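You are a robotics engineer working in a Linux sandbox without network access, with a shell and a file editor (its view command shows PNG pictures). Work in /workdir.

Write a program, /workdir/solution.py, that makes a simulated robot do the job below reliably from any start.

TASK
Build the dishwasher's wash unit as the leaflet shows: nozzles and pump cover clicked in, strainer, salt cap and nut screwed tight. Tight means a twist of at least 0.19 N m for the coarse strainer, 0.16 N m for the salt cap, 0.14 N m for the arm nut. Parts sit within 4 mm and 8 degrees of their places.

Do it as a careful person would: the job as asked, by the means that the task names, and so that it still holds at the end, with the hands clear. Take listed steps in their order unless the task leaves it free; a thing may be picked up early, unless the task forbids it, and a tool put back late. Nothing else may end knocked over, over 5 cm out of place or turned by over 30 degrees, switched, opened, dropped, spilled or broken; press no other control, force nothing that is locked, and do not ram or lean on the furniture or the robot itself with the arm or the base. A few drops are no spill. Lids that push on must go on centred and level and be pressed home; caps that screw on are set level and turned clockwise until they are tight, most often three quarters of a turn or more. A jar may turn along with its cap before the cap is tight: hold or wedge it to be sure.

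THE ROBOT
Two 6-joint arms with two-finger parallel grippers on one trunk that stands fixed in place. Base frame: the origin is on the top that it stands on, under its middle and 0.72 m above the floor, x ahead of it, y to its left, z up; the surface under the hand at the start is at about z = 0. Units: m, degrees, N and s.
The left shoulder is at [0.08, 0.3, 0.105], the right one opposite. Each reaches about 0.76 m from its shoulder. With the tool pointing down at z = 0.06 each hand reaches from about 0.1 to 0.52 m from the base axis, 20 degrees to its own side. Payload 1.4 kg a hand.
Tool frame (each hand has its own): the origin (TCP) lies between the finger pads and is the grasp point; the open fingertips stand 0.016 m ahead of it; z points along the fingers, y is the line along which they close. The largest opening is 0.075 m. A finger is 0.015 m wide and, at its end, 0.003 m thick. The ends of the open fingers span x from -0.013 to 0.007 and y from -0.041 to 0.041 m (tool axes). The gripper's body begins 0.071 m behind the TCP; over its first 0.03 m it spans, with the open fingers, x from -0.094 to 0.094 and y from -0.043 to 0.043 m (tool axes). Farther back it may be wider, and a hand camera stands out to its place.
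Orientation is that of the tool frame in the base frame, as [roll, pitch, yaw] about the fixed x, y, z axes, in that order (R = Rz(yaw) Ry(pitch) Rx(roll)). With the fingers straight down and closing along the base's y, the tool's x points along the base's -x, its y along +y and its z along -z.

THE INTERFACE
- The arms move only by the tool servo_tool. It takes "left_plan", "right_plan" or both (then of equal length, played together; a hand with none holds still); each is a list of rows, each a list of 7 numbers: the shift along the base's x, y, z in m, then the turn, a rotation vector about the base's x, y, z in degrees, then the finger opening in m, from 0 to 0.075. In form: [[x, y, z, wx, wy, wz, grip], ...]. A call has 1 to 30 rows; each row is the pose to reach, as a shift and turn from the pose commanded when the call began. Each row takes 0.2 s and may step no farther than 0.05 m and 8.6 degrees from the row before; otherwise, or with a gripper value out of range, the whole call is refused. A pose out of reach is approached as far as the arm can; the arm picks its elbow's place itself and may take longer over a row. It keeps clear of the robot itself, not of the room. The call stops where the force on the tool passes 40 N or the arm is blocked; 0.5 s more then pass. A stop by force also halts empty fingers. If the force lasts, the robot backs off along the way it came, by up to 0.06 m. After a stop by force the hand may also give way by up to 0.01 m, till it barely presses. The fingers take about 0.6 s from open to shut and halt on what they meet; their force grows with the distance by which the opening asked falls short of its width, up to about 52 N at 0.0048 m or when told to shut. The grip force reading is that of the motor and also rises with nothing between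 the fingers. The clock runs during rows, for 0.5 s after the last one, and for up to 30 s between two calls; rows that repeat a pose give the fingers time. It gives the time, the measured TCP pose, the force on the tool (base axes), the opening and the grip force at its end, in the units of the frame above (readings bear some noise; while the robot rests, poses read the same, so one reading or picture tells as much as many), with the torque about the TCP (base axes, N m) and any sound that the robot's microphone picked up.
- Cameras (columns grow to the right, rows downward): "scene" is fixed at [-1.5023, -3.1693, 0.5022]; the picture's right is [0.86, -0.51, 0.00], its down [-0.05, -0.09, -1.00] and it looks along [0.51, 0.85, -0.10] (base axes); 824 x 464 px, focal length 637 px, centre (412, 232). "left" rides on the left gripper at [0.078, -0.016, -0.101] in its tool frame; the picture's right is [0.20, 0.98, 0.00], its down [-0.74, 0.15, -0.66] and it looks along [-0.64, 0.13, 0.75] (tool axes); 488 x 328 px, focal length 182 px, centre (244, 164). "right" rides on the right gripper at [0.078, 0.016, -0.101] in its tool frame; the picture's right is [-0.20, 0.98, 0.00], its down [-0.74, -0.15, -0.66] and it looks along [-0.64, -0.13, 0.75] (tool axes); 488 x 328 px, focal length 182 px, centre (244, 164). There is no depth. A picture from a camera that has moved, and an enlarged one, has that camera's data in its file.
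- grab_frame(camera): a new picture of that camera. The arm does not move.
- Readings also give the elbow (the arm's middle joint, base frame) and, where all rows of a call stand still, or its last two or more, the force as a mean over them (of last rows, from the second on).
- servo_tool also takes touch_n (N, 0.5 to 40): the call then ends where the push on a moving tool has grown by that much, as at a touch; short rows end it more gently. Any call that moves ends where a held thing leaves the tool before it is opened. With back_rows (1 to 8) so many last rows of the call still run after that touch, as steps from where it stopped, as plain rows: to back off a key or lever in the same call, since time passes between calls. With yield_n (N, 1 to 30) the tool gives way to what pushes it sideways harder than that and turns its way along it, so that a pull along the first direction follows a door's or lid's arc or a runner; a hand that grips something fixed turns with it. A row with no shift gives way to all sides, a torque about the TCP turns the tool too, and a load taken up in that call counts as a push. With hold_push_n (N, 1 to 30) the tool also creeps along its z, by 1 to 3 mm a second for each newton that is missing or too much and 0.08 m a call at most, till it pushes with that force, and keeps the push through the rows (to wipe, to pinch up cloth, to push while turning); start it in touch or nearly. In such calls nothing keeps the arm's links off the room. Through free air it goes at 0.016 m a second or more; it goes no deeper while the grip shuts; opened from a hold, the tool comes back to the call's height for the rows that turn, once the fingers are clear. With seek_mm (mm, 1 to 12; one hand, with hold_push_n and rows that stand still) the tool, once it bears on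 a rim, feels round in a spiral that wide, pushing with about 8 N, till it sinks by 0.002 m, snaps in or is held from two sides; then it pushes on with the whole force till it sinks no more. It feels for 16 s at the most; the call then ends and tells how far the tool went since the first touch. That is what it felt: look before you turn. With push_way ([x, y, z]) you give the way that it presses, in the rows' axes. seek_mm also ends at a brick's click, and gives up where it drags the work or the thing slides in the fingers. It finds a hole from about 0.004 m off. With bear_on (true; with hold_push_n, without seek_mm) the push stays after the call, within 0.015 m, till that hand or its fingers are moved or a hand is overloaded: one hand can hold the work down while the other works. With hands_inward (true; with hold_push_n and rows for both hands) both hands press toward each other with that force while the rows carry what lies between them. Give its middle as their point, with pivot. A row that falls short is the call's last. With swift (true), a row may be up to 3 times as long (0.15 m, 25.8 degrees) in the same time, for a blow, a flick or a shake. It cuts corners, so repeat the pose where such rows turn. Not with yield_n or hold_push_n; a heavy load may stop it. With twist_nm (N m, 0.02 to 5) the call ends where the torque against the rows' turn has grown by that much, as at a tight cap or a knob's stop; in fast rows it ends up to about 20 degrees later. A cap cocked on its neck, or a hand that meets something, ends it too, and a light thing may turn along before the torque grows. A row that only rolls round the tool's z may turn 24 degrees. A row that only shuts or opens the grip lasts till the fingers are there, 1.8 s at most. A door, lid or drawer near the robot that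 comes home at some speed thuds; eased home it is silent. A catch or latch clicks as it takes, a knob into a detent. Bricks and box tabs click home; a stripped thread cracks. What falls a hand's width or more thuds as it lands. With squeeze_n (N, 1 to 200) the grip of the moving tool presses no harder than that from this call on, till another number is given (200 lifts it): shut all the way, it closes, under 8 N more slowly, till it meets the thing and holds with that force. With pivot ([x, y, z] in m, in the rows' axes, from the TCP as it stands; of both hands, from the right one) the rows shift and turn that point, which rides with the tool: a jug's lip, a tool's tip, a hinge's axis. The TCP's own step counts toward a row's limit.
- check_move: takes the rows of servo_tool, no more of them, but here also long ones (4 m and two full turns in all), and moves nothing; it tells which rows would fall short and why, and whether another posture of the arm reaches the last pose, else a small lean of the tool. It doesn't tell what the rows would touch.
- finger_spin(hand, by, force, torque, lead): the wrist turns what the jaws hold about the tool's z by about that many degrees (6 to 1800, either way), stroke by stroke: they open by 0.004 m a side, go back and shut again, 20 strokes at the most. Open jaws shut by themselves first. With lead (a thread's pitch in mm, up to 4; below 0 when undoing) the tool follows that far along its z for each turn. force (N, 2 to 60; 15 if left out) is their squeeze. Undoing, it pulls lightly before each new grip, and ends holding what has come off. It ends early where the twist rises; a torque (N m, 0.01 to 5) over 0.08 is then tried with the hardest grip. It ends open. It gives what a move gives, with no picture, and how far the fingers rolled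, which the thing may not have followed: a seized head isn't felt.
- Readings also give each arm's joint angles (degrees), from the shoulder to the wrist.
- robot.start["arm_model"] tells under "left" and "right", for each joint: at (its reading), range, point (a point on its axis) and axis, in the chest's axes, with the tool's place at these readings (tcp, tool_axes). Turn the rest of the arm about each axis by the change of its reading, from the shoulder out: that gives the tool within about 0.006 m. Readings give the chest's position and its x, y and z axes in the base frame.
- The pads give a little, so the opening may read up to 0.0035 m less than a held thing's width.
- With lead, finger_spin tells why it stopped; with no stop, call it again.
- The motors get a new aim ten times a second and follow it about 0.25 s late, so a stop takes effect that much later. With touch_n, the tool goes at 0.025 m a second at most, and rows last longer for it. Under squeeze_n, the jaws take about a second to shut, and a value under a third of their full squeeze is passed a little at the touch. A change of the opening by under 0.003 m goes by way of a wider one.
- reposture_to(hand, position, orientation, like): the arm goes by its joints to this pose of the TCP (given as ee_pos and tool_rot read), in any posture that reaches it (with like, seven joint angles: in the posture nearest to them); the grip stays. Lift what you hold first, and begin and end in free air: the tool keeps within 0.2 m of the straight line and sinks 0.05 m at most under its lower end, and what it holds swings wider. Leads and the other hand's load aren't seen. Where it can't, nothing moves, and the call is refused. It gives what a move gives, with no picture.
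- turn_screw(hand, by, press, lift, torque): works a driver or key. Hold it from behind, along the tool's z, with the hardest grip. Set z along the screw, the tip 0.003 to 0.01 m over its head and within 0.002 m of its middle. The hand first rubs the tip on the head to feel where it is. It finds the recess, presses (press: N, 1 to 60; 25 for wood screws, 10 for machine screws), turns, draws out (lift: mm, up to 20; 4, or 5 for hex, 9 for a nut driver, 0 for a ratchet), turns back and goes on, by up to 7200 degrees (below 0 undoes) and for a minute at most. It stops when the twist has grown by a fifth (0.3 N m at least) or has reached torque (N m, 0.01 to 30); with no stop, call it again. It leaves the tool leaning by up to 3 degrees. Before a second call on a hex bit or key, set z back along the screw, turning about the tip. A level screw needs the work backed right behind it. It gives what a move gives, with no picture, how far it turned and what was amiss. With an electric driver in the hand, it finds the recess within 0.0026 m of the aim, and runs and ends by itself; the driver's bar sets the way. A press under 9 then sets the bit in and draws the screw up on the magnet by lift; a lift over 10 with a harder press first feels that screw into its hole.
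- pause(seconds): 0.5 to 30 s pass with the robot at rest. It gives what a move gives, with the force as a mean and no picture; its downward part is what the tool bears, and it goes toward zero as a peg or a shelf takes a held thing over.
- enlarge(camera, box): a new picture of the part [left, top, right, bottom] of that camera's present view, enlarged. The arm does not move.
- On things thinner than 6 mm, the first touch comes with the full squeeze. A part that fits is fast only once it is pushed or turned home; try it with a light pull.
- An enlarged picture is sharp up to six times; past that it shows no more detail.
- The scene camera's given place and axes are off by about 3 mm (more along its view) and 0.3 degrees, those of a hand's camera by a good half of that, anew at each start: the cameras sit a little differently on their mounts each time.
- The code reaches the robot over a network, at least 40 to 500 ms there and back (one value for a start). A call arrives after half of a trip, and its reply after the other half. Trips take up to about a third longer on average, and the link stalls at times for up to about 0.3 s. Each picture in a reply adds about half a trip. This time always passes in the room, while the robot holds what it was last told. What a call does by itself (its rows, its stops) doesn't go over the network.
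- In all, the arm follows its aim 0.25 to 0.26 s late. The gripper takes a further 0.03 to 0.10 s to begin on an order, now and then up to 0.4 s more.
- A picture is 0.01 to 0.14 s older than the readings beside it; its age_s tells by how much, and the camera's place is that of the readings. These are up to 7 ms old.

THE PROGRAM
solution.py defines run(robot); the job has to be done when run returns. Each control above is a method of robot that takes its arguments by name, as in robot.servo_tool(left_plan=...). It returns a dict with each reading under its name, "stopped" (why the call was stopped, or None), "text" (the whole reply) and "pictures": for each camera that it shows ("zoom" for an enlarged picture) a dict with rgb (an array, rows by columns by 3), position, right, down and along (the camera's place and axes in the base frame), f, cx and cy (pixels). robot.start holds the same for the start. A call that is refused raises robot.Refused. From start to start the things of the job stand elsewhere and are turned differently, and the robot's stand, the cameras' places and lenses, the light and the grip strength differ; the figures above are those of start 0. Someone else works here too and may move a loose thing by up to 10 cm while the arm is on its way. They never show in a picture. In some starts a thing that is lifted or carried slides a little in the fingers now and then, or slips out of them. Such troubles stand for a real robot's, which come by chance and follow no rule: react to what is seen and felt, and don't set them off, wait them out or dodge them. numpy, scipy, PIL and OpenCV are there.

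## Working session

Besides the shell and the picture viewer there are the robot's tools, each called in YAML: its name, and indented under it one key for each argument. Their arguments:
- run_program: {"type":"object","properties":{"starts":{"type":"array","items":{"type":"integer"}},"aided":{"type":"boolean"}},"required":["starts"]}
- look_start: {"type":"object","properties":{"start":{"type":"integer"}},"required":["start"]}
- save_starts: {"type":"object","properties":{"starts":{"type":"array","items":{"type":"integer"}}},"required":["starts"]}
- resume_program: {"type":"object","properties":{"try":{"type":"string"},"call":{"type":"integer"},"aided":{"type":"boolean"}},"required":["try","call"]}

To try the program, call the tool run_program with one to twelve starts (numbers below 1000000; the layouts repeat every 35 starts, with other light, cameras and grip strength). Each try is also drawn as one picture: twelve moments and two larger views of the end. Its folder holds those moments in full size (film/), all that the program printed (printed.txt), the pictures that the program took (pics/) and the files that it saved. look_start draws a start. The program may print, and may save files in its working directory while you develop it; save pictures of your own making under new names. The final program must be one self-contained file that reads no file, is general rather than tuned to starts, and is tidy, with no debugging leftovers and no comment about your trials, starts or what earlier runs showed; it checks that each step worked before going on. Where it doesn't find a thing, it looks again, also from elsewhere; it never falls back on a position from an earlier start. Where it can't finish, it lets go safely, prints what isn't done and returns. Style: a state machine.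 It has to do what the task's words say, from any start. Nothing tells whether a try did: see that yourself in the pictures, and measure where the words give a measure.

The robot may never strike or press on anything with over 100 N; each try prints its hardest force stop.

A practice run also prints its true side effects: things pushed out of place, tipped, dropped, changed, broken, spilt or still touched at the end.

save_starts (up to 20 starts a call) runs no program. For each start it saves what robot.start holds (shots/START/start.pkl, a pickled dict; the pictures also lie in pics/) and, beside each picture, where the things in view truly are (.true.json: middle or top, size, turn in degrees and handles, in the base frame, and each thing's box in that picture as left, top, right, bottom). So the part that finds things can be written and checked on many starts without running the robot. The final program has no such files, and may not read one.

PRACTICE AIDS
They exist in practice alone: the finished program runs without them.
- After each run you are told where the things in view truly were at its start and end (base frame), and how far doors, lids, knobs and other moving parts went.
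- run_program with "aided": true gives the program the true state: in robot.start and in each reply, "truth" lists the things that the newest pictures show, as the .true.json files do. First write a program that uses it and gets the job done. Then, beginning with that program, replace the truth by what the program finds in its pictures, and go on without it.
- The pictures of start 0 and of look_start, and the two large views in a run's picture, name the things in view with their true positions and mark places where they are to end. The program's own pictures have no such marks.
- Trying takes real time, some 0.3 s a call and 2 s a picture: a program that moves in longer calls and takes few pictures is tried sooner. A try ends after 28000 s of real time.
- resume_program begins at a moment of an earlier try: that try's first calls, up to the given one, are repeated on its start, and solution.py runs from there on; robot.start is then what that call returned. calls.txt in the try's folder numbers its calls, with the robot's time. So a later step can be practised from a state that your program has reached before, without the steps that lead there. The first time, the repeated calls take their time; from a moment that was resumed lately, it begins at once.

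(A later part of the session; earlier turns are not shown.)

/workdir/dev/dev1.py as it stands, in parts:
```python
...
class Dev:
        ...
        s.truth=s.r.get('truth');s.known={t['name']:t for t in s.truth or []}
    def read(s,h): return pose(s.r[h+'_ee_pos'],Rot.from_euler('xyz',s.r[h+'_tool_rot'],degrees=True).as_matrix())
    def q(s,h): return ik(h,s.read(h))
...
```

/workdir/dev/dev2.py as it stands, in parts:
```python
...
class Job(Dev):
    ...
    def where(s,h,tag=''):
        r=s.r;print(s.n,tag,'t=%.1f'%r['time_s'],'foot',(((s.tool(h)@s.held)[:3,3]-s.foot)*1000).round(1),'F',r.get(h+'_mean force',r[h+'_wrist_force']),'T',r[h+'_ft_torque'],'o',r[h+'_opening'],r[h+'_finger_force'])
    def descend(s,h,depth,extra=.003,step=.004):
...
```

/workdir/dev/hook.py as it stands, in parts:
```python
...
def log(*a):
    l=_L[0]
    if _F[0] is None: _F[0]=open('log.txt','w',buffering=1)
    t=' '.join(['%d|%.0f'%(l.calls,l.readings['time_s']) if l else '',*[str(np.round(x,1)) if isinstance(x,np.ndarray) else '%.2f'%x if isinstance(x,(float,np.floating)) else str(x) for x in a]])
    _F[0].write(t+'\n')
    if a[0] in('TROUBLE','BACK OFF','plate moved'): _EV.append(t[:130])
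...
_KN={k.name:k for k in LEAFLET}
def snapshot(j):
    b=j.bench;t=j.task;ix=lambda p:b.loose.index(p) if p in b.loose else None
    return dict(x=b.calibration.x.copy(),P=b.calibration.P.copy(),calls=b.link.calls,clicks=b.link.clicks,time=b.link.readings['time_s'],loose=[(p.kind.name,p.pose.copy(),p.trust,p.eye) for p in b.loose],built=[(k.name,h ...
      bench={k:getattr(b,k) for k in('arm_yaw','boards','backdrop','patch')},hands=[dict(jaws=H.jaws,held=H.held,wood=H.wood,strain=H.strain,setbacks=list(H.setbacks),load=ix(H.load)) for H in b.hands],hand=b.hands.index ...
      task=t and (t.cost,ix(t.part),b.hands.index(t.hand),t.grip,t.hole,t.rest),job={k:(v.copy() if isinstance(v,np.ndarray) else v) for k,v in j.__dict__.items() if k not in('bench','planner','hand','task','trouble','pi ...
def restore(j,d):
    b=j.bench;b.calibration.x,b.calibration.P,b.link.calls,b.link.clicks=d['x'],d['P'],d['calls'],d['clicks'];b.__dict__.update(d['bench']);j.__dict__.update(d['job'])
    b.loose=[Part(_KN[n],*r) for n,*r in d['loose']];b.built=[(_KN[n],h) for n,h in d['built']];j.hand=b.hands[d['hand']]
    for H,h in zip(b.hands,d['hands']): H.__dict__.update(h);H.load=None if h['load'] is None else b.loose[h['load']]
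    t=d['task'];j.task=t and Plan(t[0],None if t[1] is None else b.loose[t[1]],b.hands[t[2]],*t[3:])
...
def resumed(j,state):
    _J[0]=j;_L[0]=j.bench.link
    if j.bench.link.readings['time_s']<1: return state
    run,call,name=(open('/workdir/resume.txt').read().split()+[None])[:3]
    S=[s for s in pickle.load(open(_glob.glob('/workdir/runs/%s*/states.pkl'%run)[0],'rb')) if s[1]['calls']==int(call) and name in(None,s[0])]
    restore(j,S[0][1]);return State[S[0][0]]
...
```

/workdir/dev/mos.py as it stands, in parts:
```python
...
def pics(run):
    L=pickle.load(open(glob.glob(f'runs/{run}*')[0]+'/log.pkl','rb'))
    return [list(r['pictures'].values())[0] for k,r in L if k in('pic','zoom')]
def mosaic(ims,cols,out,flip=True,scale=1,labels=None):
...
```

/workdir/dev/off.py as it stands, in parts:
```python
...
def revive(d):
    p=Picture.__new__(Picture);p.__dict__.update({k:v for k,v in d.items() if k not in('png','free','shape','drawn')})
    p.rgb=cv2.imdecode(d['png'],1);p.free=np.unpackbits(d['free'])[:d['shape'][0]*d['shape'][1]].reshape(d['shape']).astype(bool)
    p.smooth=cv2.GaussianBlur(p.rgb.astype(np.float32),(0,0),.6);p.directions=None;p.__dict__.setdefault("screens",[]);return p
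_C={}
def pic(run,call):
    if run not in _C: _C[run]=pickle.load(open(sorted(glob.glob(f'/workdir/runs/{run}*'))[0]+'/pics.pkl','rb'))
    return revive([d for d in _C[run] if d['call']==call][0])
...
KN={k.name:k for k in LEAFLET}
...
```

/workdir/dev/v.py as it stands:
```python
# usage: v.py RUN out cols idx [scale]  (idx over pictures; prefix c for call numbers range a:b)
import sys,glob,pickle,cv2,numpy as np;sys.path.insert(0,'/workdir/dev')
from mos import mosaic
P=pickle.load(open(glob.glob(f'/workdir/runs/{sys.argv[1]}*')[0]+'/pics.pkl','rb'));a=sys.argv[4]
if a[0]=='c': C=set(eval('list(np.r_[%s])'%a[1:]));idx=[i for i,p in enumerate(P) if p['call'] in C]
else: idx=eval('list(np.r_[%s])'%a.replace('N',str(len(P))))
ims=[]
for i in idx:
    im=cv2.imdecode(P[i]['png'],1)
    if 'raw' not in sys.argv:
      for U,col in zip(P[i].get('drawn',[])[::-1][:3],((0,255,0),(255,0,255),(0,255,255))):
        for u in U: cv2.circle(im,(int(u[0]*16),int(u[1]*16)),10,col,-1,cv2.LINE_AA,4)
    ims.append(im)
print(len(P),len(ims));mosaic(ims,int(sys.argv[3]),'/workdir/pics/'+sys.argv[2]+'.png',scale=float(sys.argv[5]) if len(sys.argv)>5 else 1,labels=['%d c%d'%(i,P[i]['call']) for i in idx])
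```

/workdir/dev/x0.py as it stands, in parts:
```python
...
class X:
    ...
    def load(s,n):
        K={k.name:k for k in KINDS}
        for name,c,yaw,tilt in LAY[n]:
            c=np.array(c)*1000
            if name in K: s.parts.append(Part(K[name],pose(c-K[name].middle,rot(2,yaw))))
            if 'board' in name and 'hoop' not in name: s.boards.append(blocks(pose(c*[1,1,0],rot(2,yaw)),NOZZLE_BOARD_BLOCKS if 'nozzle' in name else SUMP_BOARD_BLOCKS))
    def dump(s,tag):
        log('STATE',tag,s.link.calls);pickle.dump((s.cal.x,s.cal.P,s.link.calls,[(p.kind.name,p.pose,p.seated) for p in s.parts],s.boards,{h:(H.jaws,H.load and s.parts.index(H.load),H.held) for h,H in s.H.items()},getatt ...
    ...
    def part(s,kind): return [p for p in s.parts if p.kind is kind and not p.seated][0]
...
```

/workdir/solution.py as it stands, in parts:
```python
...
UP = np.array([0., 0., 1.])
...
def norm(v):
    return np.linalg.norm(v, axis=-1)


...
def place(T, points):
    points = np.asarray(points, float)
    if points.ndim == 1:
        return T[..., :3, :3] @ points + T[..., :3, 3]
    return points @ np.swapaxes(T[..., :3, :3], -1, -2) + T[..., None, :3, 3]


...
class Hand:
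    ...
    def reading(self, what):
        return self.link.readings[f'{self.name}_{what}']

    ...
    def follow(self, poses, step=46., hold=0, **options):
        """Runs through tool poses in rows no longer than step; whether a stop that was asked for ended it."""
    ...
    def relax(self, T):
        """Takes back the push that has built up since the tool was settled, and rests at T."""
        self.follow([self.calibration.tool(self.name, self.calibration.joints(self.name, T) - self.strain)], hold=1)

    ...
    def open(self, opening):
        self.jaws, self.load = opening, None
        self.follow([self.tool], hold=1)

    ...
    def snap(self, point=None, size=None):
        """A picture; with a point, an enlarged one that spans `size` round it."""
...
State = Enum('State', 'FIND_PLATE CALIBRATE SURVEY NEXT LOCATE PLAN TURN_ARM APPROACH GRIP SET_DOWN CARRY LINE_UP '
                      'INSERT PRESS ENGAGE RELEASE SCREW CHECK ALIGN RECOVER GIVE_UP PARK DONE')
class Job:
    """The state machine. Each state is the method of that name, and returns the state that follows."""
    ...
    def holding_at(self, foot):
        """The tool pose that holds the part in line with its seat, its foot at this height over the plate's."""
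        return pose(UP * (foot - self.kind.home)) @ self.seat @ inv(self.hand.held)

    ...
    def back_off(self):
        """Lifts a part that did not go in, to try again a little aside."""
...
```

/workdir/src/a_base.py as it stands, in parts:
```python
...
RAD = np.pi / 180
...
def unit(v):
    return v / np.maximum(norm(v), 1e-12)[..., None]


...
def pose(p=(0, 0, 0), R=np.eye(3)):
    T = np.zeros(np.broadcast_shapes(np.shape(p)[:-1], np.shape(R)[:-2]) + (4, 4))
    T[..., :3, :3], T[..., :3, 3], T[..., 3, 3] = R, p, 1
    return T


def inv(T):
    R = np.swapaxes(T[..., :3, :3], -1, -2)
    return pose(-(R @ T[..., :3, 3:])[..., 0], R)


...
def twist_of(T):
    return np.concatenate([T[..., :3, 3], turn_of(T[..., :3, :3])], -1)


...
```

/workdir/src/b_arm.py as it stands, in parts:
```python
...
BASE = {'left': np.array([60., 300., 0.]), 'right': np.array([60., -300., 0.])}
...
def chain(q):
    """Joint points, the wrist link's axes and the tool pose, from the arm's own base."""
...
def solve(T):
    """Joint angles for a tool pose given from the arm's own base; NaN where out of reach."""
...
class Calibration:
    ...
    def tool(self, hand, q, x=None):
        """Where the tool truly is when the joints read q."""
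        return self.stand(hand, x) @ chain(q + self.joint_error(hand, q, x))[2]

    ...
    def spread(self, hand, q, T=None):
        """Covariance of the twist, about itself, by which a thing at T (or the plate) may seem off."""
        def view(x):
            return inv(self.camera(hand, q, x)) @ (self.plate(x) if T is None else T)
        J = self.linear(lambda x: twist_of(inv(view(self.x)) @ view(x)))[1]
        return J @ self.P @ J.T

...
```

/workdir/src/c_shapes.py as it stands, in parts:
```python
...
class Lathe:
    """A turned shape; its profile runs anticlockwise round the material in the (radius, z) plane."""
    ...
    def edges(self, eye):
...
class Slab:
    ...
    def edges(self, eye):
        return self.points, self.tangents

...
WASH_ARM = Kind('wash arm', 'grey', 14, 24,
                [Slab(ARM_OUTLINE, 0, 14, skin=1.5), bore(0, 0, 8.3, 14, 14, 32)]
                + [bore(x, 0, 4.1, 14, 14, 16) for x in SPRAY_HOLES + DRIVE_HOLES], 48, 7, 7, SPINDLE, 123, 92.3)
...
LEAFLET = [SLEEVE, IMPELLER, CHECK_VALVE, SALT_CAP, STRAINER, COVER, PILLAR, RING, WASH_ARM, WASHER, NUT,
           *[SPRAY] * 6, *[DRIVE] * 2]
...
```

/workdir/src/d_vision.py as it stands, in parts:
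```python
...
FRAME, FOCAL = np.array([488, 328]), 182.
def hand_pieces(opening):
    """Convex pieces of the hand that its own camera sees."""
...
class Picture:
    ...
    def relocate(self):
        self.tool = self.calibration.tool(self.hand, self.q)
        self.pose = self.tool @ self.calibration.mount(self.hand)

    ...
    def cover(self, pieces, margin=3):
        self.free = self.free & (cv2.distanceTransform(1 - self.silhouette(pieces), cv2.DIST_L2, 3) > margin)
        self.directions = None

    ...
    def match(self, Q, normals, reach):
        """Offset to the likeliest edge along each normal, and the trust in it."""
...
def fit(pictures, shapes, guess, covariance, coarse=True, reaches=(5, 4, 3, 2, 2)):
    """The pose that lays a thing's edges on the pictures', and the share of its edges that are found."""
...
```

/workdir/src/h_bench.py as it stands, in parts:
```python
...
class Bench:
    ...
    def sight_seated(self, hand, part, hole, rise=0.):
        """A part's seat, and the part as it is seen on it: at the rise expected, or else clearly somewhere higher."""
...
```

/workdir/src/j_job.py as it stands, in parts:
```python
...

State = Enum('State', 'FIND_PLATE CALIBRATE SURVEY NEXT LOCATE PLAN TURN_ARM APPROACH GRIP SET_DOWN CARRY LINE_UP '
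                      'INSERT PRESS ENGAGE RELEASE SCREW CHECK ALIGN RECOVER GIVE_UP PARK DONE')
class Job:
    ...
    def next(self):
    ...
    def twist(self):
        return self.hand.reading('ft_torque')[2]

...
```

```bash
cd /workdir
cat > dev/mx.sh <<'E'
#!/bin/bash
# dev build; optional args: stop after so many parts, extra experiment file
cd /workdir; (cat src/[a-z]_*.py dev/hook.py dev/laytxt.py dev/s1.py $2; echo "STOP_AFTER=${1:-99}") > solution.py; python -c "exec(open('solution.py').read())"
E
cat > dev/xp.py <<'E'
_T0=_time.time()
def peek(j,tag):
    h=j.hand;p=h.snap(place(h.carried,UP*7),42);T=j.bench.link.truth
    n=min(T.get(j.kind.name),key=lambda t:norm(np.array(t['centre'])*1000-place(h.carried,UP*11)));a=T['wash arm'][-1]
    log('PEEK',tag,(h.carried-j.seat)[:2,3],j.foot,'F',h.reading('wrist_force').__repr__(),'noz',(np.array(n['centre'])*1000).round(),n['tilt'],'arm',(np.array(a['centre'])*1000).round(),a['yaw'],a['tilt'],a['foot_top_z'],'rt %.0f'%(_time.time()-_T0))
def press(self):
    hand, kind, push = self.hand, self.kind, self.hand.push
    peek(self,'low')
    for k in range(16):
        if self.bench.link.clicks > self.clicks or hand.push - push > 13 or self.foot < kind.home - 26: break
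        hand.follow([self.holding_at(self.foot - 4)], hold=2)
        if k%2: peek(self,'press')
    peek(self,'end')
    hand.relax(self.holding_at(kind.home));peek(self,'eased')
    if self.bench.link.clicks > self.clicks: return State.RELEASE
    if self.probes>=1: raise SystemExit
    return self.back_off()
Job.press=press
_lower=Job.lower
def lower(self,*a):
    peek(self,'near');return _lower(self,*a)
Job.lower=lower
E
dev/mx.sh 14 dev/xp.py; echo "035_start11 634 NEXT" > resume.txt
```

```text
(no output)
```

resume_program:
  try: "035_start11"
  call: 634
  aided: true

```text
start 11: the program ran to its end; ended at 1183 s after 68 calls; force stops 0; side effects: du jet1 is still touched; picture: runs/036_start11/film.png
truly, at the start (base frame, m): sump plate middle [0.28, -0.041, 0.062], turned -91.0 degrees; check valve middle [0.311, 0.364, 0.023], turned 161.0 degrees; mesh sleeve middle [0.242, 0.323, 0.028], turned 152.0 degrees; arm pillar middle [0.532, 0.266, 0.031], turned 56.0 degrees; bearing ring middle [0.35, -0.29, 0.02], turned -90.0 degrees; wash arm middle [0.445, -0.03, 0.019], turned -90.0 degrees; thrust washer middle [0.35, -0.38, 0.018], turned -90.0 degrees; pump cover middle [0.125, 0.079, 0.017], turned 41.0 degrees; coarse strainer middle [0.433, 0.364, 0.038], turned -177.0 degrees; salt cap middle [0.381, 0.281, 0.019], turned 147.0 degrees; arm nut middle [0.138, -0.386, 0.011], turned 88.0 degrees; drive nozzle middle [0.467, -0.295, 0.011], turned 9.0 degrees; spray nozzle middle [0.321, -0.481, 0.011], turned -30.0 degrees; spray nozzle middle [0.516, -0.341, 0.011], turned -54.0 degrees; sump board middle [0.339, 0.276, 0.012], turned -88.0 degrees; nozzle board middle [0.33, -0.335, 0.01], turned -90.0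 degrees
truly, at the end (base frame, m): sump plate middle [0.28, -0.041, 0.062], turned -94.0 degrees; mesh sleeve middle [0.245, 0.044, 0.042], turned 47.0 degrees; arm pillar middle [0.279, -0.041, 0.053], turned -25.0 degrees; wash arm middle [0.279, -0.04, 0.099], turned -94.0 degrees; thrust washer middle [0.279, -0.041, 0.108], turned 61.0 degrees; pump cover middle [0.333, 0.031, 0.039], turned 30.0 degrees; coarse strainer middle [0.245, 0.044, 0.054], turned -35.0 degrees; salt cap middle [0.234, -0.12, 0.033], turned 108.0 degrees; arm nut middle [0.137, -0.395, 0.011], turned 89.0 degrees; spray nozzle middle [0.24, -0.315, 0.023], turned -135.0 degrees; spray nozzle middle [0.289, 0.084, 0.111], turned 54.0 degrees; spray nozzle middle [0.159, -0.244, 0.011], turned 74.0 degrees; drive nozzle middle [0.467, -0.295, 0.011], turned 9.0 degrees; spray nozzle middle [0.321, -0.481, 0.011], turned -30.0 degrees; spray nozzle middle [0.516, -0.341, 0.011], turned -54.0 degrees; spray nozzle middle [0.149, -0.152, 0.011], turned 19.0 degrees
built 12 calls 702 cpu 12
675|1155 BACK OFF 1
```

```bash
cd /workdir; W=200 dev/lg 036 634 702 "settle|==|sight |plan|carry|recheck|held|seat"; python dev/v.py 036 a 5 3:N 0.6 raw
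```

```text
634|1097 travel right cost 1002.0 top 245
640|1116 close [-0.7 -0.5 -0.8] F -0.20
641|1117 shut 13.50 38.30
651|1128 near [-0.4 -0.4] 109.01 F 0.40
652|1128 PEEK near [-0.4 -0.4] 109.01 F [-1.3, -0.5, 0.4] noz [290.  84. 121.] 1 arm [280. -40.  99.] -95.00 0 [0.092, 0.106] rt 1754
653|1130 lower 100.30 [ 0.4 -1.1] 100.78 F -0.10 
654|1130 PEEK low [ 0.4 -1.1] 100.78 F [0.3, -0.3, -0.1] noz [290.  83. 113.] 2 arm [280. -41. 100.] -95.00 2 [0.085, 0.114] rt 1760
657|1134 PEEK press [ 0.1 -0.9] 97.85 F [-0.2, -1.0, 1.3] noz [290.  83. 110.] 2 arm [280. -41. 100.] -95.00 3 [0.083, 0.116] rt 1773
660|1137 PEEK press [ 0.6 -1. ] 94.76 F [0.1, 0.0, 3.6] noz [291.  83. 107.] 2 arm [280. -41. 100.] -95.00 4 [0.081, 0.118] rt 1783
663|1141 PEEK press [ 1.5 -1. ] 91.24 F [0.6, -1.0, 8.5] noz [291.  83. 104.] 2 arm [280. -41. 100.] -95.00 4 [0.079, 0.121] rt 1792
666|1144 PEEK press [ 1.6 -1.3] 89.12 F [0.4, -0.5, 10.2] noz [292.  83. 102.] 2 arm [280. -41. 100.] -96.00 5 [0.077, 0.123] rt 1802
669|1148 PEEK press [ 1.5 -1.5] 86.73 F [-0.8, -0.4, 12.5] noz [292.  83. 100.] 2 arm [280. -41. 100.] -96.00 6 [0.074, 0.126] rt 1818
671|1150 PEEK end [ 1.3 -1.9] 85.41 F [-0.1, -0.3, 14.8] noz [292.  83.  99.] 2 arm [280. -41. 100.] -96.00 6 [0.073, 0.128] rt 1826
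673|1152 PEEK eased [ 0.5 -1.1] 97.73 F [-0.4, -0.1, -1.1] noz [290.  83. 110.] 2 arm [279. -40.  99.] -95.00 1 [0.088, 0.11] rt 1833
675|1155 BACK OFF 1
681|1160 near [0.2 0.6] 109.75 F -0.80
682|1160 PEEK near [0.2 0.6] 109.75 F [0.0, 0.6, -0.8] noz [288.  87. 122.] 1 arm [280. -41.  99.] -95.00 0 [0.092, 0.106] rt 1854
683|1162 lower 100.30 [ 0.7 -0.6] 101.72 F -0.40 
684|1162 PEEK low [ 0.7 -0.6] 101.72 F [0.0, -0.1, -0.4] noz [289.  86. 114.] 2 arm [280. -40.  99.] -95.00 2 [0.087, 0.111] rt 1861
687|1166 PEEK press [ 0.7 -0.2] 97.45 F [0.0, -0.6, 3.8] noz [289.  86. 110.] 2 arm [280. -41. 100.] -95.00 3 [0.082, 0.118] rt 1872
690|1169 PEEK press [ 0.7 -0.6] 95.79 F [-0.4, 0.1, 5.0] noz [289.  86. 108.] 2 arm [280. -41. 100.] -95.00 4 [0.08, 0.12] rt 1883
693|1173 PEEK press [ 1.2 -0.9] 93.79 F [-0.2, 0.3, 8.0] noz [290.  86. 107.] 2 arm [280. -41. 100.] -95.00 5 [0.078, 0.122] rt 1894
696|1176 PEEK press [ 3.2 -3.9] 88.21 F [0.0, -0.1, 8.7] noz [292.  83. 101.] 3 arm [280. -41. 100.] -96.00 6 [0.076, 0.125] rt 1906
699|1180 PEEK press [ 2.9 -3.7] 86.17 F [-0.1, -1.3, 13.3] noz [292.  83. 100.] 3 arm [280. -41. 100.] -96.00 6 [0.073, 0.127] rt 1922
700|1180 PEEK end [ 2.9 -3.7] 86.17 F [-0.1, -1.3, 13.3] noz [292.  83. 100.] 3 arm [280. -41. 100.] -96.00 6 [0.073, 0.127] rt 1926
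702|1182 PEEK eased [ 0.8 -2.8] 98.73 F [0.1, -1.0, -0.4] noz [289.  84. 111.] 2 arm [279. -40.  99.] -94.00 1 [0.09, 0.108] rt 1935
26 23
```

View /workdir/pics/a.png

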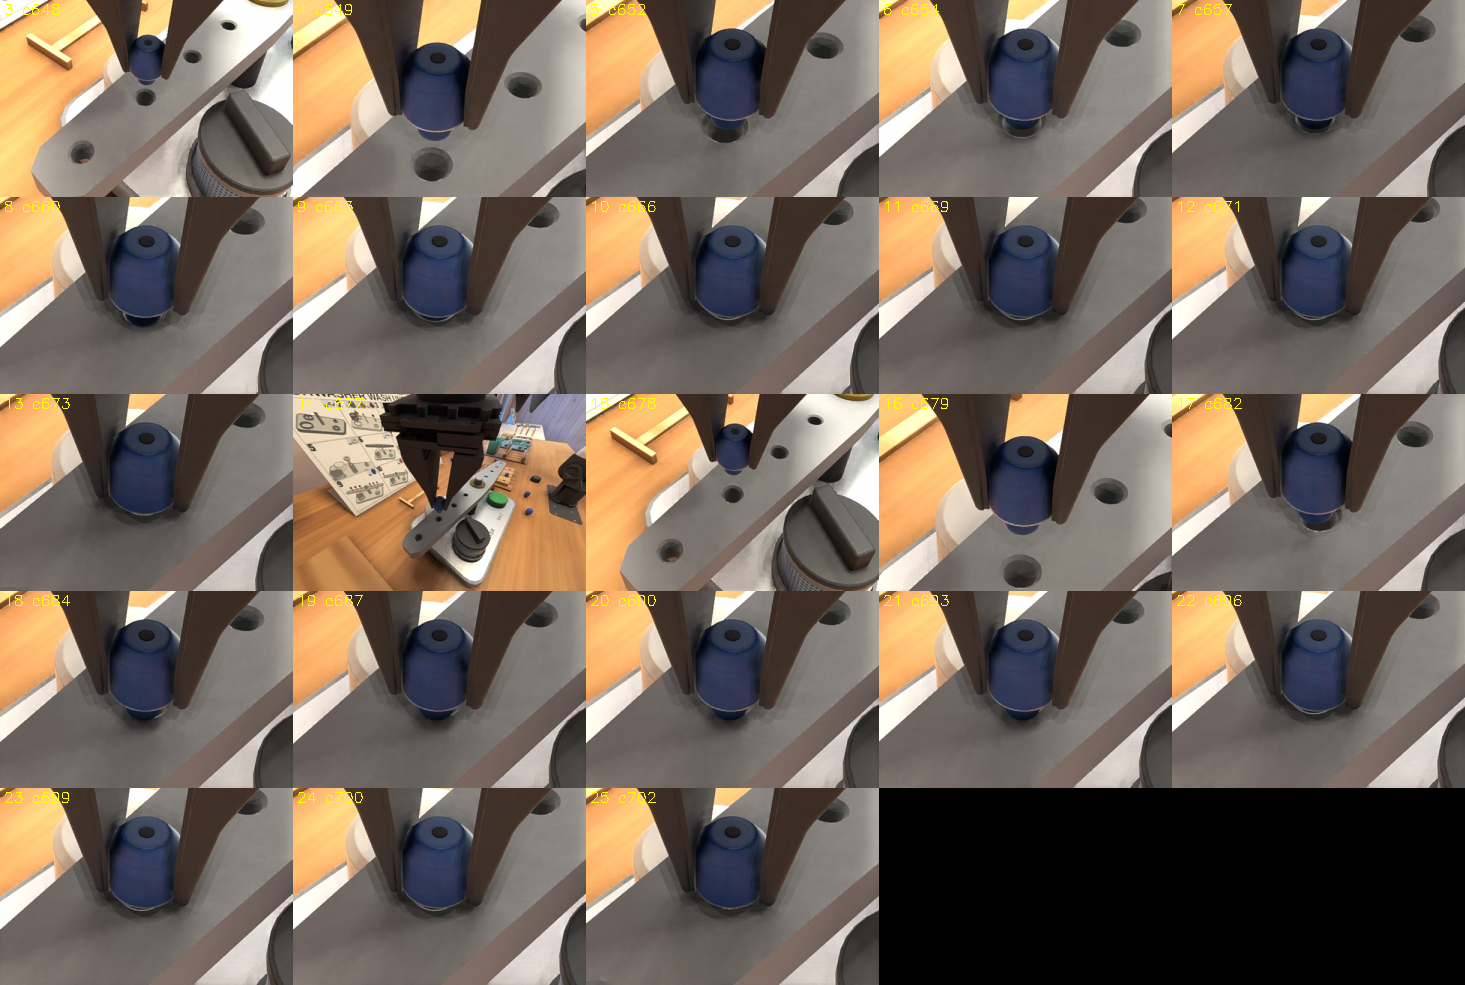

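```bash
cd /workdir; export OMP_NUM_THREADS=1; cat > dev/t.py <<'E'
exec(open('/workdir/dev/off.py').read())
ims=[]
for run,c in ('035_start11',638),('035_start11',846),('035_start11',850),('035_start13',811),('035_start13',965),('035_start5',1123):
    p=pic(run,c);D=[d for d in _C[run] if d['call']==c][0]['drawn'][-1];m=D.mean(0).astype(int);m=np.clip(m,80,[408,248])
    im=cv2.resize(p.rgb[m[1]-80:m[1]+80,m[0]-80:m[0]+80],None,fx=3,fy=3,interpolation=cv2.INTER_CUBIC)
    im=(255*(im/255.)**.7).astype(np.uint8)
    for u in (D-m+80+.5)*3-.5: cv2.circle(im,(int(u[0]*16),int(u[1]*16)),14,(0,255,0),-1,cv2.LINE_AA,4)
    ims.append(im)
mosaic(ims,3,'/workdir/pics/a.png')
E
python dev/t.py
```

```text
(no output)
```

View /workdir/pics/a.png

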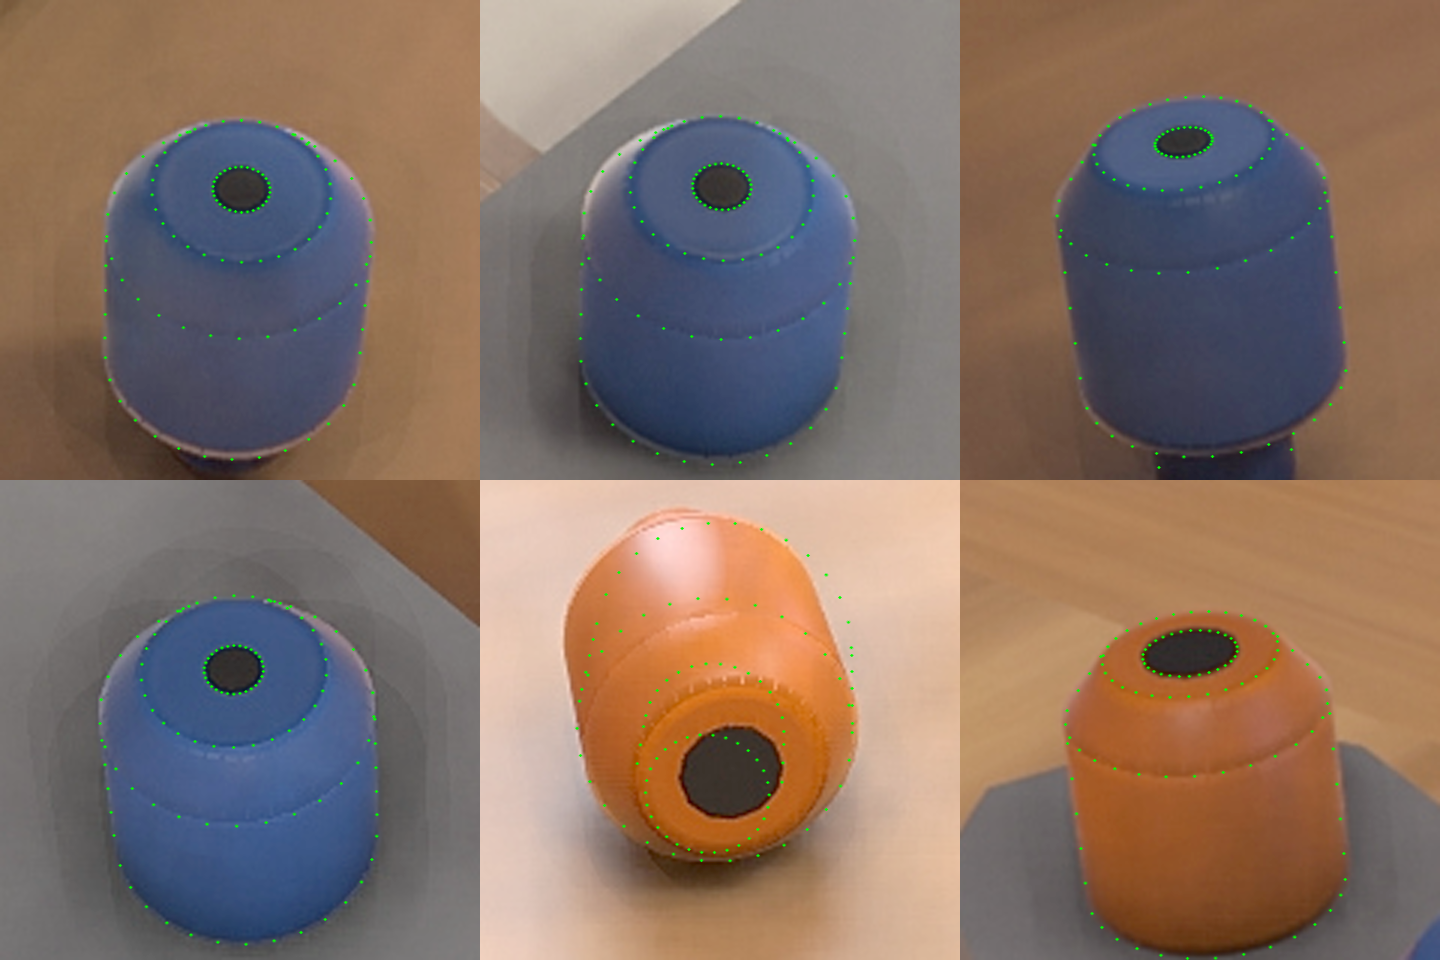

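```bash
cd /workdir; export OMP_NUM_THREADS=1; cat > dev/rp.py <<'E'
# offline replay of the looking in one state: j=job_at(run,state_snapshot); hand.snap returns the stored pictures
exec(open('/workdir/dev/off.py').read())
_h=open('/workdir/dev/hook.py').read();_KN=KN
exec(_h[_h.index('def snapshot'):_h.index('_S=[]')])
def truth(*a): return ''
def keep(*a): pass
_ST={}
def states(run):
    if run not in _ST: _ST[run]=pickle.load(open(sorted(glob.glob(f'/workdir/runs/{run}*'))[0]+'/states.pkl','rb'))
    return _ST[run]
class _R: start={};Refused=KeyError
def pictures(run):
    if run not in _C: _C[run]=pickle.load(open(sorted(glob.glob(f'/workdir/runs/{run}*'))[0]+'/pics.pkl','rb'))
    return _C[run]
def job_at(run,s):
    import copy
    j=Job(_R);restore(j,copy.deepcopy(s));j.bench.link.readings={};Q=[d for d in pictures(run) if d['call']>s['calls']];j.taken=[]
    def put(H,q):
        T=pose(BASE[H.name])@chain(q)[2];r=j.bench.link.readings;r[H.name+'_ee_pos']=T[:3,3]/1e3;r[H.name+'_tool_rot']=Rotation.from_matrix(T[:3,:3]).as_euler('xyz',degrees=True)
        r[H.name+'_opening']=((H.load.kind.width-1.5) if H.load else H.jaws)/1e3
    for H in j.bench.hands:
        put(H,next((d['q'] for d in Q if d['hand']==H.name),np.array([0,10,80,70,0,0.])))
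        def snap(point=None,size=None,H=H):
            p=revive(Q.pop(0));p.calibration=j.bench.calibration;put(H,p.q);p.free[:]=True;p.relocate();p.drawn=[]
            p.cover([place(p.tool,x) for x in hand_pieces(H.opening)],1+2.5*p.f/FOCAL);j.taken.append(p);return p
        H.snap=snap
    return j
E
cat > dev/t.py <<'E'
exec(open('/workdir/dev/rp.py').read());log=lambda *a:0
D={}
for run in '035_start5','035_start11','035_start13','034_start5','034_start11':
    S=states(run)
    for (n,s),(n2,s2) in zip(S,S[1:]):
        if n=='CHECK' and len(s2['built'])>len(s['built']):
            j=job_at(run,s);part=j.task.part;k=part.kind
            if k is WASH_ARM: continue
            seat,seen=j.bench.sight_seated(j.hand,part,j.task.hole);z=j.taken[-1];z.drawn=[];z.directions=None;z.calibration=None
            D.setdefault(k.name,[]).append((z,seat,seen.pose,run,s['calls']))
pickle.dump({k:[(dict(z.__dict__,screens=[(None if 0 else sh.__dict__,type(sh).__name__,T) for sh,T in z.screens]),*r) for z,*r in v] for k,v in D.items()},open('/workdir/dev/chk.pkl','wb'))
for n,v in D.items():
    k=KN[n];o=[]
    for z,seat,T,run,c in v:
        sight=place(inv(T),z.pose[:3,3])-k.middle;sl=np.r_[8*unit(sight),0,0,0];F=T
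        for _ in range(2): F,f=fit([z],k.shapes,F,spread((1,1,1,1.5,1.5,2),k.middle)+np.outer(sl,sl),False)
        d=place(F,k.middle)-place(seat,k.middle);u=unit(z.pose[:3,3]-place(seat,k.middle));h=unit(u*[1,1,0])
        o.append((d@h/(u@h),d[2]-d@h/(u@h)*u[2],d@np.cross(UP,h),norm(sight)))
    o=np.array(o);print(n,len(o),'nearer by',o[:,0].round(1)[:9],'med %.1f'%np.median(o[:,0]),'dz',np.median(o[:,1]).round(1),'side',o[:,2].std().round(1),'dist',o[:,3].mean().round())
E
python dev/t.py
```

```text
mesh sleeve 5 nearer by [-0.   2.   0.5  1.6  0.4] med 0.5 dz 0.3 side 0.4 dist 156.0
pump impeller 4 nearer by [ 1.1 -0.9  0.3 -1.2] med -0.3 dz -0.3 side 0.2 dist 169.0
check valve 4 nearer by [ 1.   1.   0.2 -0.7] med 0.6 dz -0.6 side 0.2 dist 162.0
salt cap 3 nearer by [-0.8 -1.3 -1.2] med -1.2 dz 0.3 side 0.1 dist 157.0
coarse strainer 3 nearer by [-0.8 -0.7 -1. ] med -0.8 dz -0.7 side 0.2 dist 167.0
pump cover 3 nearer by [-0.2 -0.7 -1.1] med -0.7 dz -0.2 side 0.1 dist 155.0
arm pillar 3 nearer by [-0.5  0.3 -0.6] med -0.5 dz -0.7 side 0.4 dist 161.0
bearing ring 3 nearer by [ 0.3 -0.2 -0.7] med -0.2 dz -0.3 side 0.2 dist 153.0
thrust washer 3 nearer by [-0.   0.3  0.5] med 0.3 dz 1.3 side 0.2 dist 166.0
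arm nut 3 nearer by [-1.7 -2.3 -2.7] med -2.3 dz 1.0 side 0.1 dist 159.0
spray nozzle 18 nearer by [-2.5 -2.  -1.1  1.  -2.  -1.  -0.9 -1.9 -2. ] med -1.2 dz 0.2 side 0.3 dist 166.0
drive nozzle 4 nearer by [ 0.3 -0.9  0.2  0.7] med 0.3 dz 0.5 side 0.3 dist 162.0
```

```bash
cd /workdir; export OMP_NUM_THREADS=1; cat > dev/prof.py <<'E'
exec(open('/workdir/dev/rp.py').read());log=lambda *a:0
def collect(names):
    out=[]
    for run in RUNS:
        S=states(run)
        for (n,s),(n2,s2) in zip(S,S[1:]):
            if len(s['built'])>=19 or LEAFLET[len(s['built'])].name not in names: continue
            if n=='CHECK' and len(s2['built'])>len(s['built']):
                j=job_at(run,s);seat,seen=j.bench.sight_seated(j.hand,j.task.part,j.task.hole);out.append((j.taken[-1],pose(seat[:3,3],seen.pose[:3,:3]),(.3,.3,.5,1.5,1.5,.1),j.kind))
            if n=='APPROACH' and n2=='GRIP':
                j=job_at(run,s2);d=[d for d in pictures(run) if d['call']==s2['calls']][0];out.append((revive(d),j.task.part.pose,(3,3,3,.4,.4,.1) if j.task.part.pose[2,2]>.99 else (3,3,3,3,3,.1),j.kind))
            if n=='LINE_UP' and n2=='INSERT' and s['job']['probes']==0:
                j=job_at(run,s2);p=revive([d for d in pictures(run) if d['call']==s2['calls']][0]);out.append((p,p.tool@j.hand.held,(3,3,3,1.5,1.5,.1),j.kind))
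    return out
def calibrate(data,shape_of,fixed=()):
    prof=data[0][3].shapes[0].profile.copy();n=len(prof);poses=[d[1] for d in data]
    for it in range(5):
        H=np.eye(2*n)*20;b=np.zeros(2*n)
        for i,(p,T0,sg,kind) in enumerate(data):
            sh=shape_of(prof);T=poses[i];P,Q,N=p.edges(sh,T);off,tr=p.match(Q,N,3 if it<2 else 2)
            g=np.c_[N,-(N*Q[:,:2]).sum(1)/Q[:,2]]*p.f/Q[:,2:];g=g@p.pose[:3,:3].T@T[:3,:3];J=np.c_[g,np.cross(P,g)*RAD]
            rz=np.c_[norm(P[:,:2]),P[:,2]];a,w=prof[:-1],prof[1:]-prof[:-1];t=(((rz[:,None]-a)*w).sum(-1)/(w*w).sum(-1)).clip(0,1);k=norm(rz[:,None]-a-t[...,None]*w).argmin(1);t=t[np.arange(len(k)),k]
            W=np.zeros((len(P),n));W[np.arange(len(k)),k]=1-t;W[np.arange(len(k)),k+1]=t
            K=np.c_[W*(g*unit(P*[1,1,0])).sum(1)[:,None],W*g[:,2:]];wt=tr/(1+(off/.7)**2)
            Sinv=np.linalg.inv(spread(sg)+1e-8*np.eye(6));A=np.linalg.inv(J.T@(J*wt[:,None])+Sinv);r=J.T@(wt*off)-Sinv@twist_of(inv(T0)@T);C=K.T@(J*wt[:,None])
            H+=K.T@(K*wt[:,None])-C@A@C.T;b+=K.T@(wt*off)-C@A@r;poses[i]=T@twist(A@r)
        for f in fixed: H[f,f]+=1e8
        if it: prof+=np.linalg.solve(H,b).reshape(2,n).T
    print(len(data),prof.round(2).tolist(),np.sqrt(np.diag(np.linalg.inv(H))).round(2));return prof
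RUNS='035_start5','035_start11','035_start13','034_start5','034_start11'
E
cat > dev/t.py <<'E'
exec(open('/workdir/dev/prof.py').read())
for n in 'spray nozzle','drive nozzle': calibrate(collect([n]),lambda p:[Lathe(p,count=30,smooth=(2,))],(0,8,9,10,17))
calibrate(collect(['arm nut']),lambda p:[Lathe(p,smooth=(1,6))],(0,7,11,10))
calibrate(collect(['salt cap']),lambda p:[Lathe(p,count=60,smooth=(1,))],(0,6,9,10))
calibrate(collect(['pump cover']),lambda p:[Lathe(p,count=60,smooth=(1,))],(0,6,9,10))
calibrate(collect(['coarse strainer']),lambda p:[Lathe(p,count=60,smooth=(2,))],(0,6,7,8))
calibrate(collect(['check valve']),lambda p:[Lathe(p,smooth=(2,8))],(0,9,10,11))
E
python dev/t.py
```

```text
63 [[0.0, -0.0], [3.63, 0.0], [3.93, 0.8], [3.77, 7.4], [7.47, 7.29], [7.5, 18.42], [5.06, 21.63], [1.58, 21.71], [-0.0, 22.0]] [0.   0.05 0.09 0.17 0.02 0.01 0.01 0.   0.   0.   0.   0.22 0.22 0.07 0.07 0.07 0.07 0.  ]
14 [[-0.0, 0.0], [3.09, 0.0], [3.93, 0.8], [3.94, 7.4], [7.5, 7.65], [7.56, 18.78], [5.05, 21.92], [2.78, 22.02], [-0.0, 22.0]] [0.   0.14 0.1  0.17 0.03 0.02 0.02 0.01 0.   0.   0.   0.22 0.22 0.09 0.09 0.09 0.09 0.  ]
9 [[0.0, 14.0], [8.3, 14.0], [8.3, 0.0], [17.01, 0.0], [17.12, 14.49], [16.02, 18.54], [7.3, 21.5], [0.0, 21.6]] [0.   0.22 0.22 0.05 0.04 0.04 0.22 0.   0.22 0.22 0.   0.   0.1  0.09 0.22 0.22]Traceback (most recent call last):
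  File "/workdir/dev/t.py", line 4, in <module>
    calibrate(collect(['salt cap']),lambda p:[Lathe(p,count=60,smooth=(1,))],(0,6,9,10))
    ~~~~~~~~~^^^^^^^^^^^^^^^^^^^^^^^^^^^^^^^^^^^^^^^^^^^^^^^^^^^^^^^^^^^^^^^^^^^^^^^^^^^
  File "<string>", line 20, in calibrate
  File "/workdir/src/d_vision.py", line 94, in match
    colours = sum(cv2.remap(self.smooth, (line + k * across).astype(np.float32), None, cv2.INTER_CUBIC,
              ~~~^^^^^^^^^^^^^^^^^^^^^^^^^^^^^^^^^^^^^^^^^^^^^^^^^^^^^^^^^^^^^^^^^^^^^^^^^^^^^^^^^^^^^^
                            borderMode=cv2.BORDER_REPLICATE) for k in (-1, 0, 1)) / 3
                            ^^^^^^^^^^^^^^^^^^^^^^^^^^^^^^^^^^^^^^^^^^^^^^^^^^^^^
  File "/workdir/src/d_vision.py", line 94, in <genexpr>
    colours = sum(cv2.remap(self.smooth, (line + k * across).astype(np.float32), None, cv2.INTER_CUBIC,
                  ~~~~~~~~~^^^^^^^^^^^^^^^^^^^^^^^^^^^^^^^^^^^^^^^^^^^^^^^^^^^^^^^^^^^^^^^^^^^^^^^^^^^^
                            borderMode=cv2.BORDER_REPLICATE) for k in (-1, 0, 1)) / 3
                            ^^^^^^^^^^^^^^^^^^^^^^^^^^^^^^^^
cv2.error: OpenCV(4.12.0) /io/opencv/modules/imgproc/src/imgwarp.cpp:1703: error: (-215:Assertion failed) !_map1.empty() in function 'remap'
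```

```bash
cd /workdir; grep -E "^[0-9|]+ plate (moved|[0-9])|plan |TROUBLE" runs/035_start13/log.txt | awk -F'|' '$1>190 && $1<700' | cut -c1-100 | awk '/plate 0/{split($0,a,/[][]/); n=split(a[2],b," "); if ((b[1]>2||b[1]<-2||b[2]>2||b[2]<-2||b[6]>1||b[6]<-1)) print; next} {print}'; W=120 dev/lg 035_start13 247 275
```

```text
227|345 plate 0.85 [-0.7 -1.1 -0.4  0.1 -0.1 -1.7]
228|345 plan coarse strainer left cost 0.7 lean 20 hole 0 rest None at [370.   87.3  37.5]
244|366 plate 0.81 [-1.  -2.3  0.   0.3  0.2 -0. ]
258|388 plate 0.24 [-5.3  2.5 -1.8 -0.2 -0.2 -0.2]
258|388 TROUBLE LINE_UP the seat of the coarse strainer is not where it was
302|463 plate 0.74 [-3.6  3.5 -1.2 -0.3  0.4  0.2]
315|480 plate 0.89 [-0.4 -2.2 -0.9  0.   0.1 -0.3]
390|579 plate 0.83 [ 3.4 -3.8  0.2 -0.2  0.2 -2.6]
391|579 plan pump cover left cost 0.3 lean 15 hole 0 rest None at [370.1 278.7  25.1]
420|611 plan arm pillar right cost 0.5 lean 25 hole 0 rest None at [211.9 133.2  31.2]
448|647 plan bearing ring right cost 0.4 lean 20 hole 0 rest None at [ 407.9 -400.1   20.1]
475|678 plan wash arm right cost 2.1 lean 15 hole 0 rest None at [ 479.5 -147.    19.6]
479|683 plan wash arm left cost 2.7 lean 35 hole 0 rest None at [ 491.8 -141.8   19.4]
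513|721 plan thrust washer right cost 1.4 lean -10 hole 0 rest None at [ 406.5 -490.3   17.9]
540|754 plan arm nut right cost 1.2 lean 10 hole 0 rest None at [ 198.7 -499.5   11.1]
668|999 plan spray nozzle right cost 0.9 lean 25 hole 124 rest None at [ 339.2 -552.1   11.3]
247|368 near [ 0.4 -0.1] 65.73 F 0.10
248|370 lower 56.20 [-0.8 -0. ] 56.08 F -0.60 
249|372 lower 41.00 [ 0.4 -0.4] 43.71 F 0.30 
250|374 lower 25.80 [ 0.1 -0.3] 26.68 F 0.60 
251|379 stroke 164.37 False T -0.01 F 2.32 TRUE [300. -39.  57.] y-36 t0
253|381 pull 8.39 F 0.00
256|388 BACK OFF 1
258|388 plate 0.24 [-5.3  2.5 -1.8 -0.2 -0.2 -0.2]
258|388 seat 0.26 [ 4.2  5.6 -1.3] yaw 0.0
258|388 TROUBLE LINE_UP the seat of the coarse strainer is not where it was
259|390 travel left cost 7.7 top 255
262|396 plate left (30, 170, 175) 0.11 [581.9 555.2 -14. ] 179.17
265|404 plate right (30, 170, 175) 0.66 [ 339.4 -130.9    0.4] -67.08
```

```bash
cd /workdir; python dev/v.py 035_start13 a 3 c243,245,257,258,301,314 .8; W=120 dev/lg 035_start13 300 330 "settle|==|sight|inspect"; echo; W=230 dev/lg 035_start30 85 135 "settle|sight|inspect|held|==" | head -24
```

```text
277 6
302|463 plate 0.74 [-3.6  3.5 -1.2 -0.3  0.4  0.2]
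302|463 seat 0.73 [ 1.7  3.2 -0. ] yaw 0.0
303|463 held 0.68 0.72 [-0.7 -0.   0.8 -0.2  0.2 -0. ]
307|468 near [-14.4 -11.2] 58.08 F 6.00
308|470 lower 56.20 [-13.5  -9.8] 58.28 F 7.40 
309|472 lower 41.00 [-12.4  -9.1] 56.93 F 14.40 
310|477 lower 41.00 [-8.7 -8. ] 56.54 F 18.50 wiggled
312|480 BACK OFF 3
315|480 plate 0.89 [-0.4 -2.2 -0.9  0.   0.1 -0.3]
315|480 seat 0.89 [-1.5 -0.2 -0.7] yaw 0.0
316|480 held 0.64 0.53 [-0.1 -0.1  0.1 -0.1  2.6  0. ]
319|482 plate 0.89 [-0.7  0.4 -0.8  0.3 -0.2 -0.1]
319|482 seat 0.90 [-0.1  0.8 -1.2] yaw 0.0
320|482 held 0.59 0.59 [ 0.  -0.  -0.1 -0.   0.1  0. ]
324|486 near [-2.9 -2.5] 66.03 F 3.80
325|488 lower 56.20 [-2.4 -3.6] 65.03 F 6.50 
326|493 lower 56.20 [-2.4 -3.8] 64.38 F 11.90 wiggled
328|495 BACK OFF 4

87|148 carry cost 0.5 heading 232.50 15.00
91|154 plate 0.67 [ 0.1  0.  -0.1  0.4  0.  -0.1]
91|154 seat 0.66 [ 0.3 -0.1 -0.1] yaw 0.0
95|157 near [0.4 0.2] 34.18 F -0.70
96|158 lower 27 [ 0.1 -0.2] 32.89 F 3.60 
97|163 lower 27 [-1.3 -0.6] 22.73 F 0.70 wiggled
102|166 plate 0.86 [-0.6  0.5 -0.1  0.4 -0.  -0. ]
102|166 seat 0.86 [-0.2 -0.5 -0.2] yaw 0.0
103|166 check mesh sleeve 0.79 [-0.1 -0.1  0.5] tilt 0.2 TRUE [ 313. -196.   42.] y138 t0
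103|166 plan pump impeller left cost 1.2 lean -15 hole 0 rest None at [181.8 285.3  14.1]
106|174 recheck 0.62 [-0.1  0.6  0.6] tilt 0 TRUE [181. 283.  14.] y112 t0
110|178 close [ 0.6  0.5 -0.1] F 0.40
111|179 shut 11.60 38.90
114|180 not allowed 13 left hand would fall short: row 9, 10, 11, 12, 13 (row 9: joint 4 at its end (1 is at the shoulder); short by 0.057 m and 267.0 degrees; another posture of the arm reaches the last pose)
115|180 not allowed 13 left hand would fall short: row 9, 10, 11, 12, 13 (row 9: joint 4 at its end (1 is at the shoulder); short by 0.067 m and 303.0 degrees; another posture of the arm reaches the last pose)
116|180 not allowed 13 left hand would fall short: row 9, 10, 11, 12, 13 (row 9: joint 6 at its end (1 is at the shoulder); short by 0.029 m and 142.0 degrees; another posture of the arm reaches the last pose)
117|180 not allowed 12 left hand would fall short: row 9, 10, 11, 12 (row 9: joint 4 at its end (1 is at the shoulder); short by 0.075 m and 321.0 degrees; another posture of the arm reaches the last pose)
118|180 carry cost 2.4 heading 315.00 165
118|180 travel left cost 1001.0 top 190
119|187 arrived off [ 3.3  0.2 17.3]
122|188 plate 0.82 [-2.3  1.  -1.   0.1 -0.  -0.4]
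122|188 seat 0.81 [-0.8 -0.7 -0.9] yaw 0.0
127|192  # servo_tool stopped in row 1 (left hand): the arm was blocked (hand on something outside); the commanded pose is now the measured one 
127|192 TROUBLE INSERT the left hand was stopped: stopped in row 1 (left hand): the arm was blocked (hand on something outside); the commanded pose is now the measured one
```

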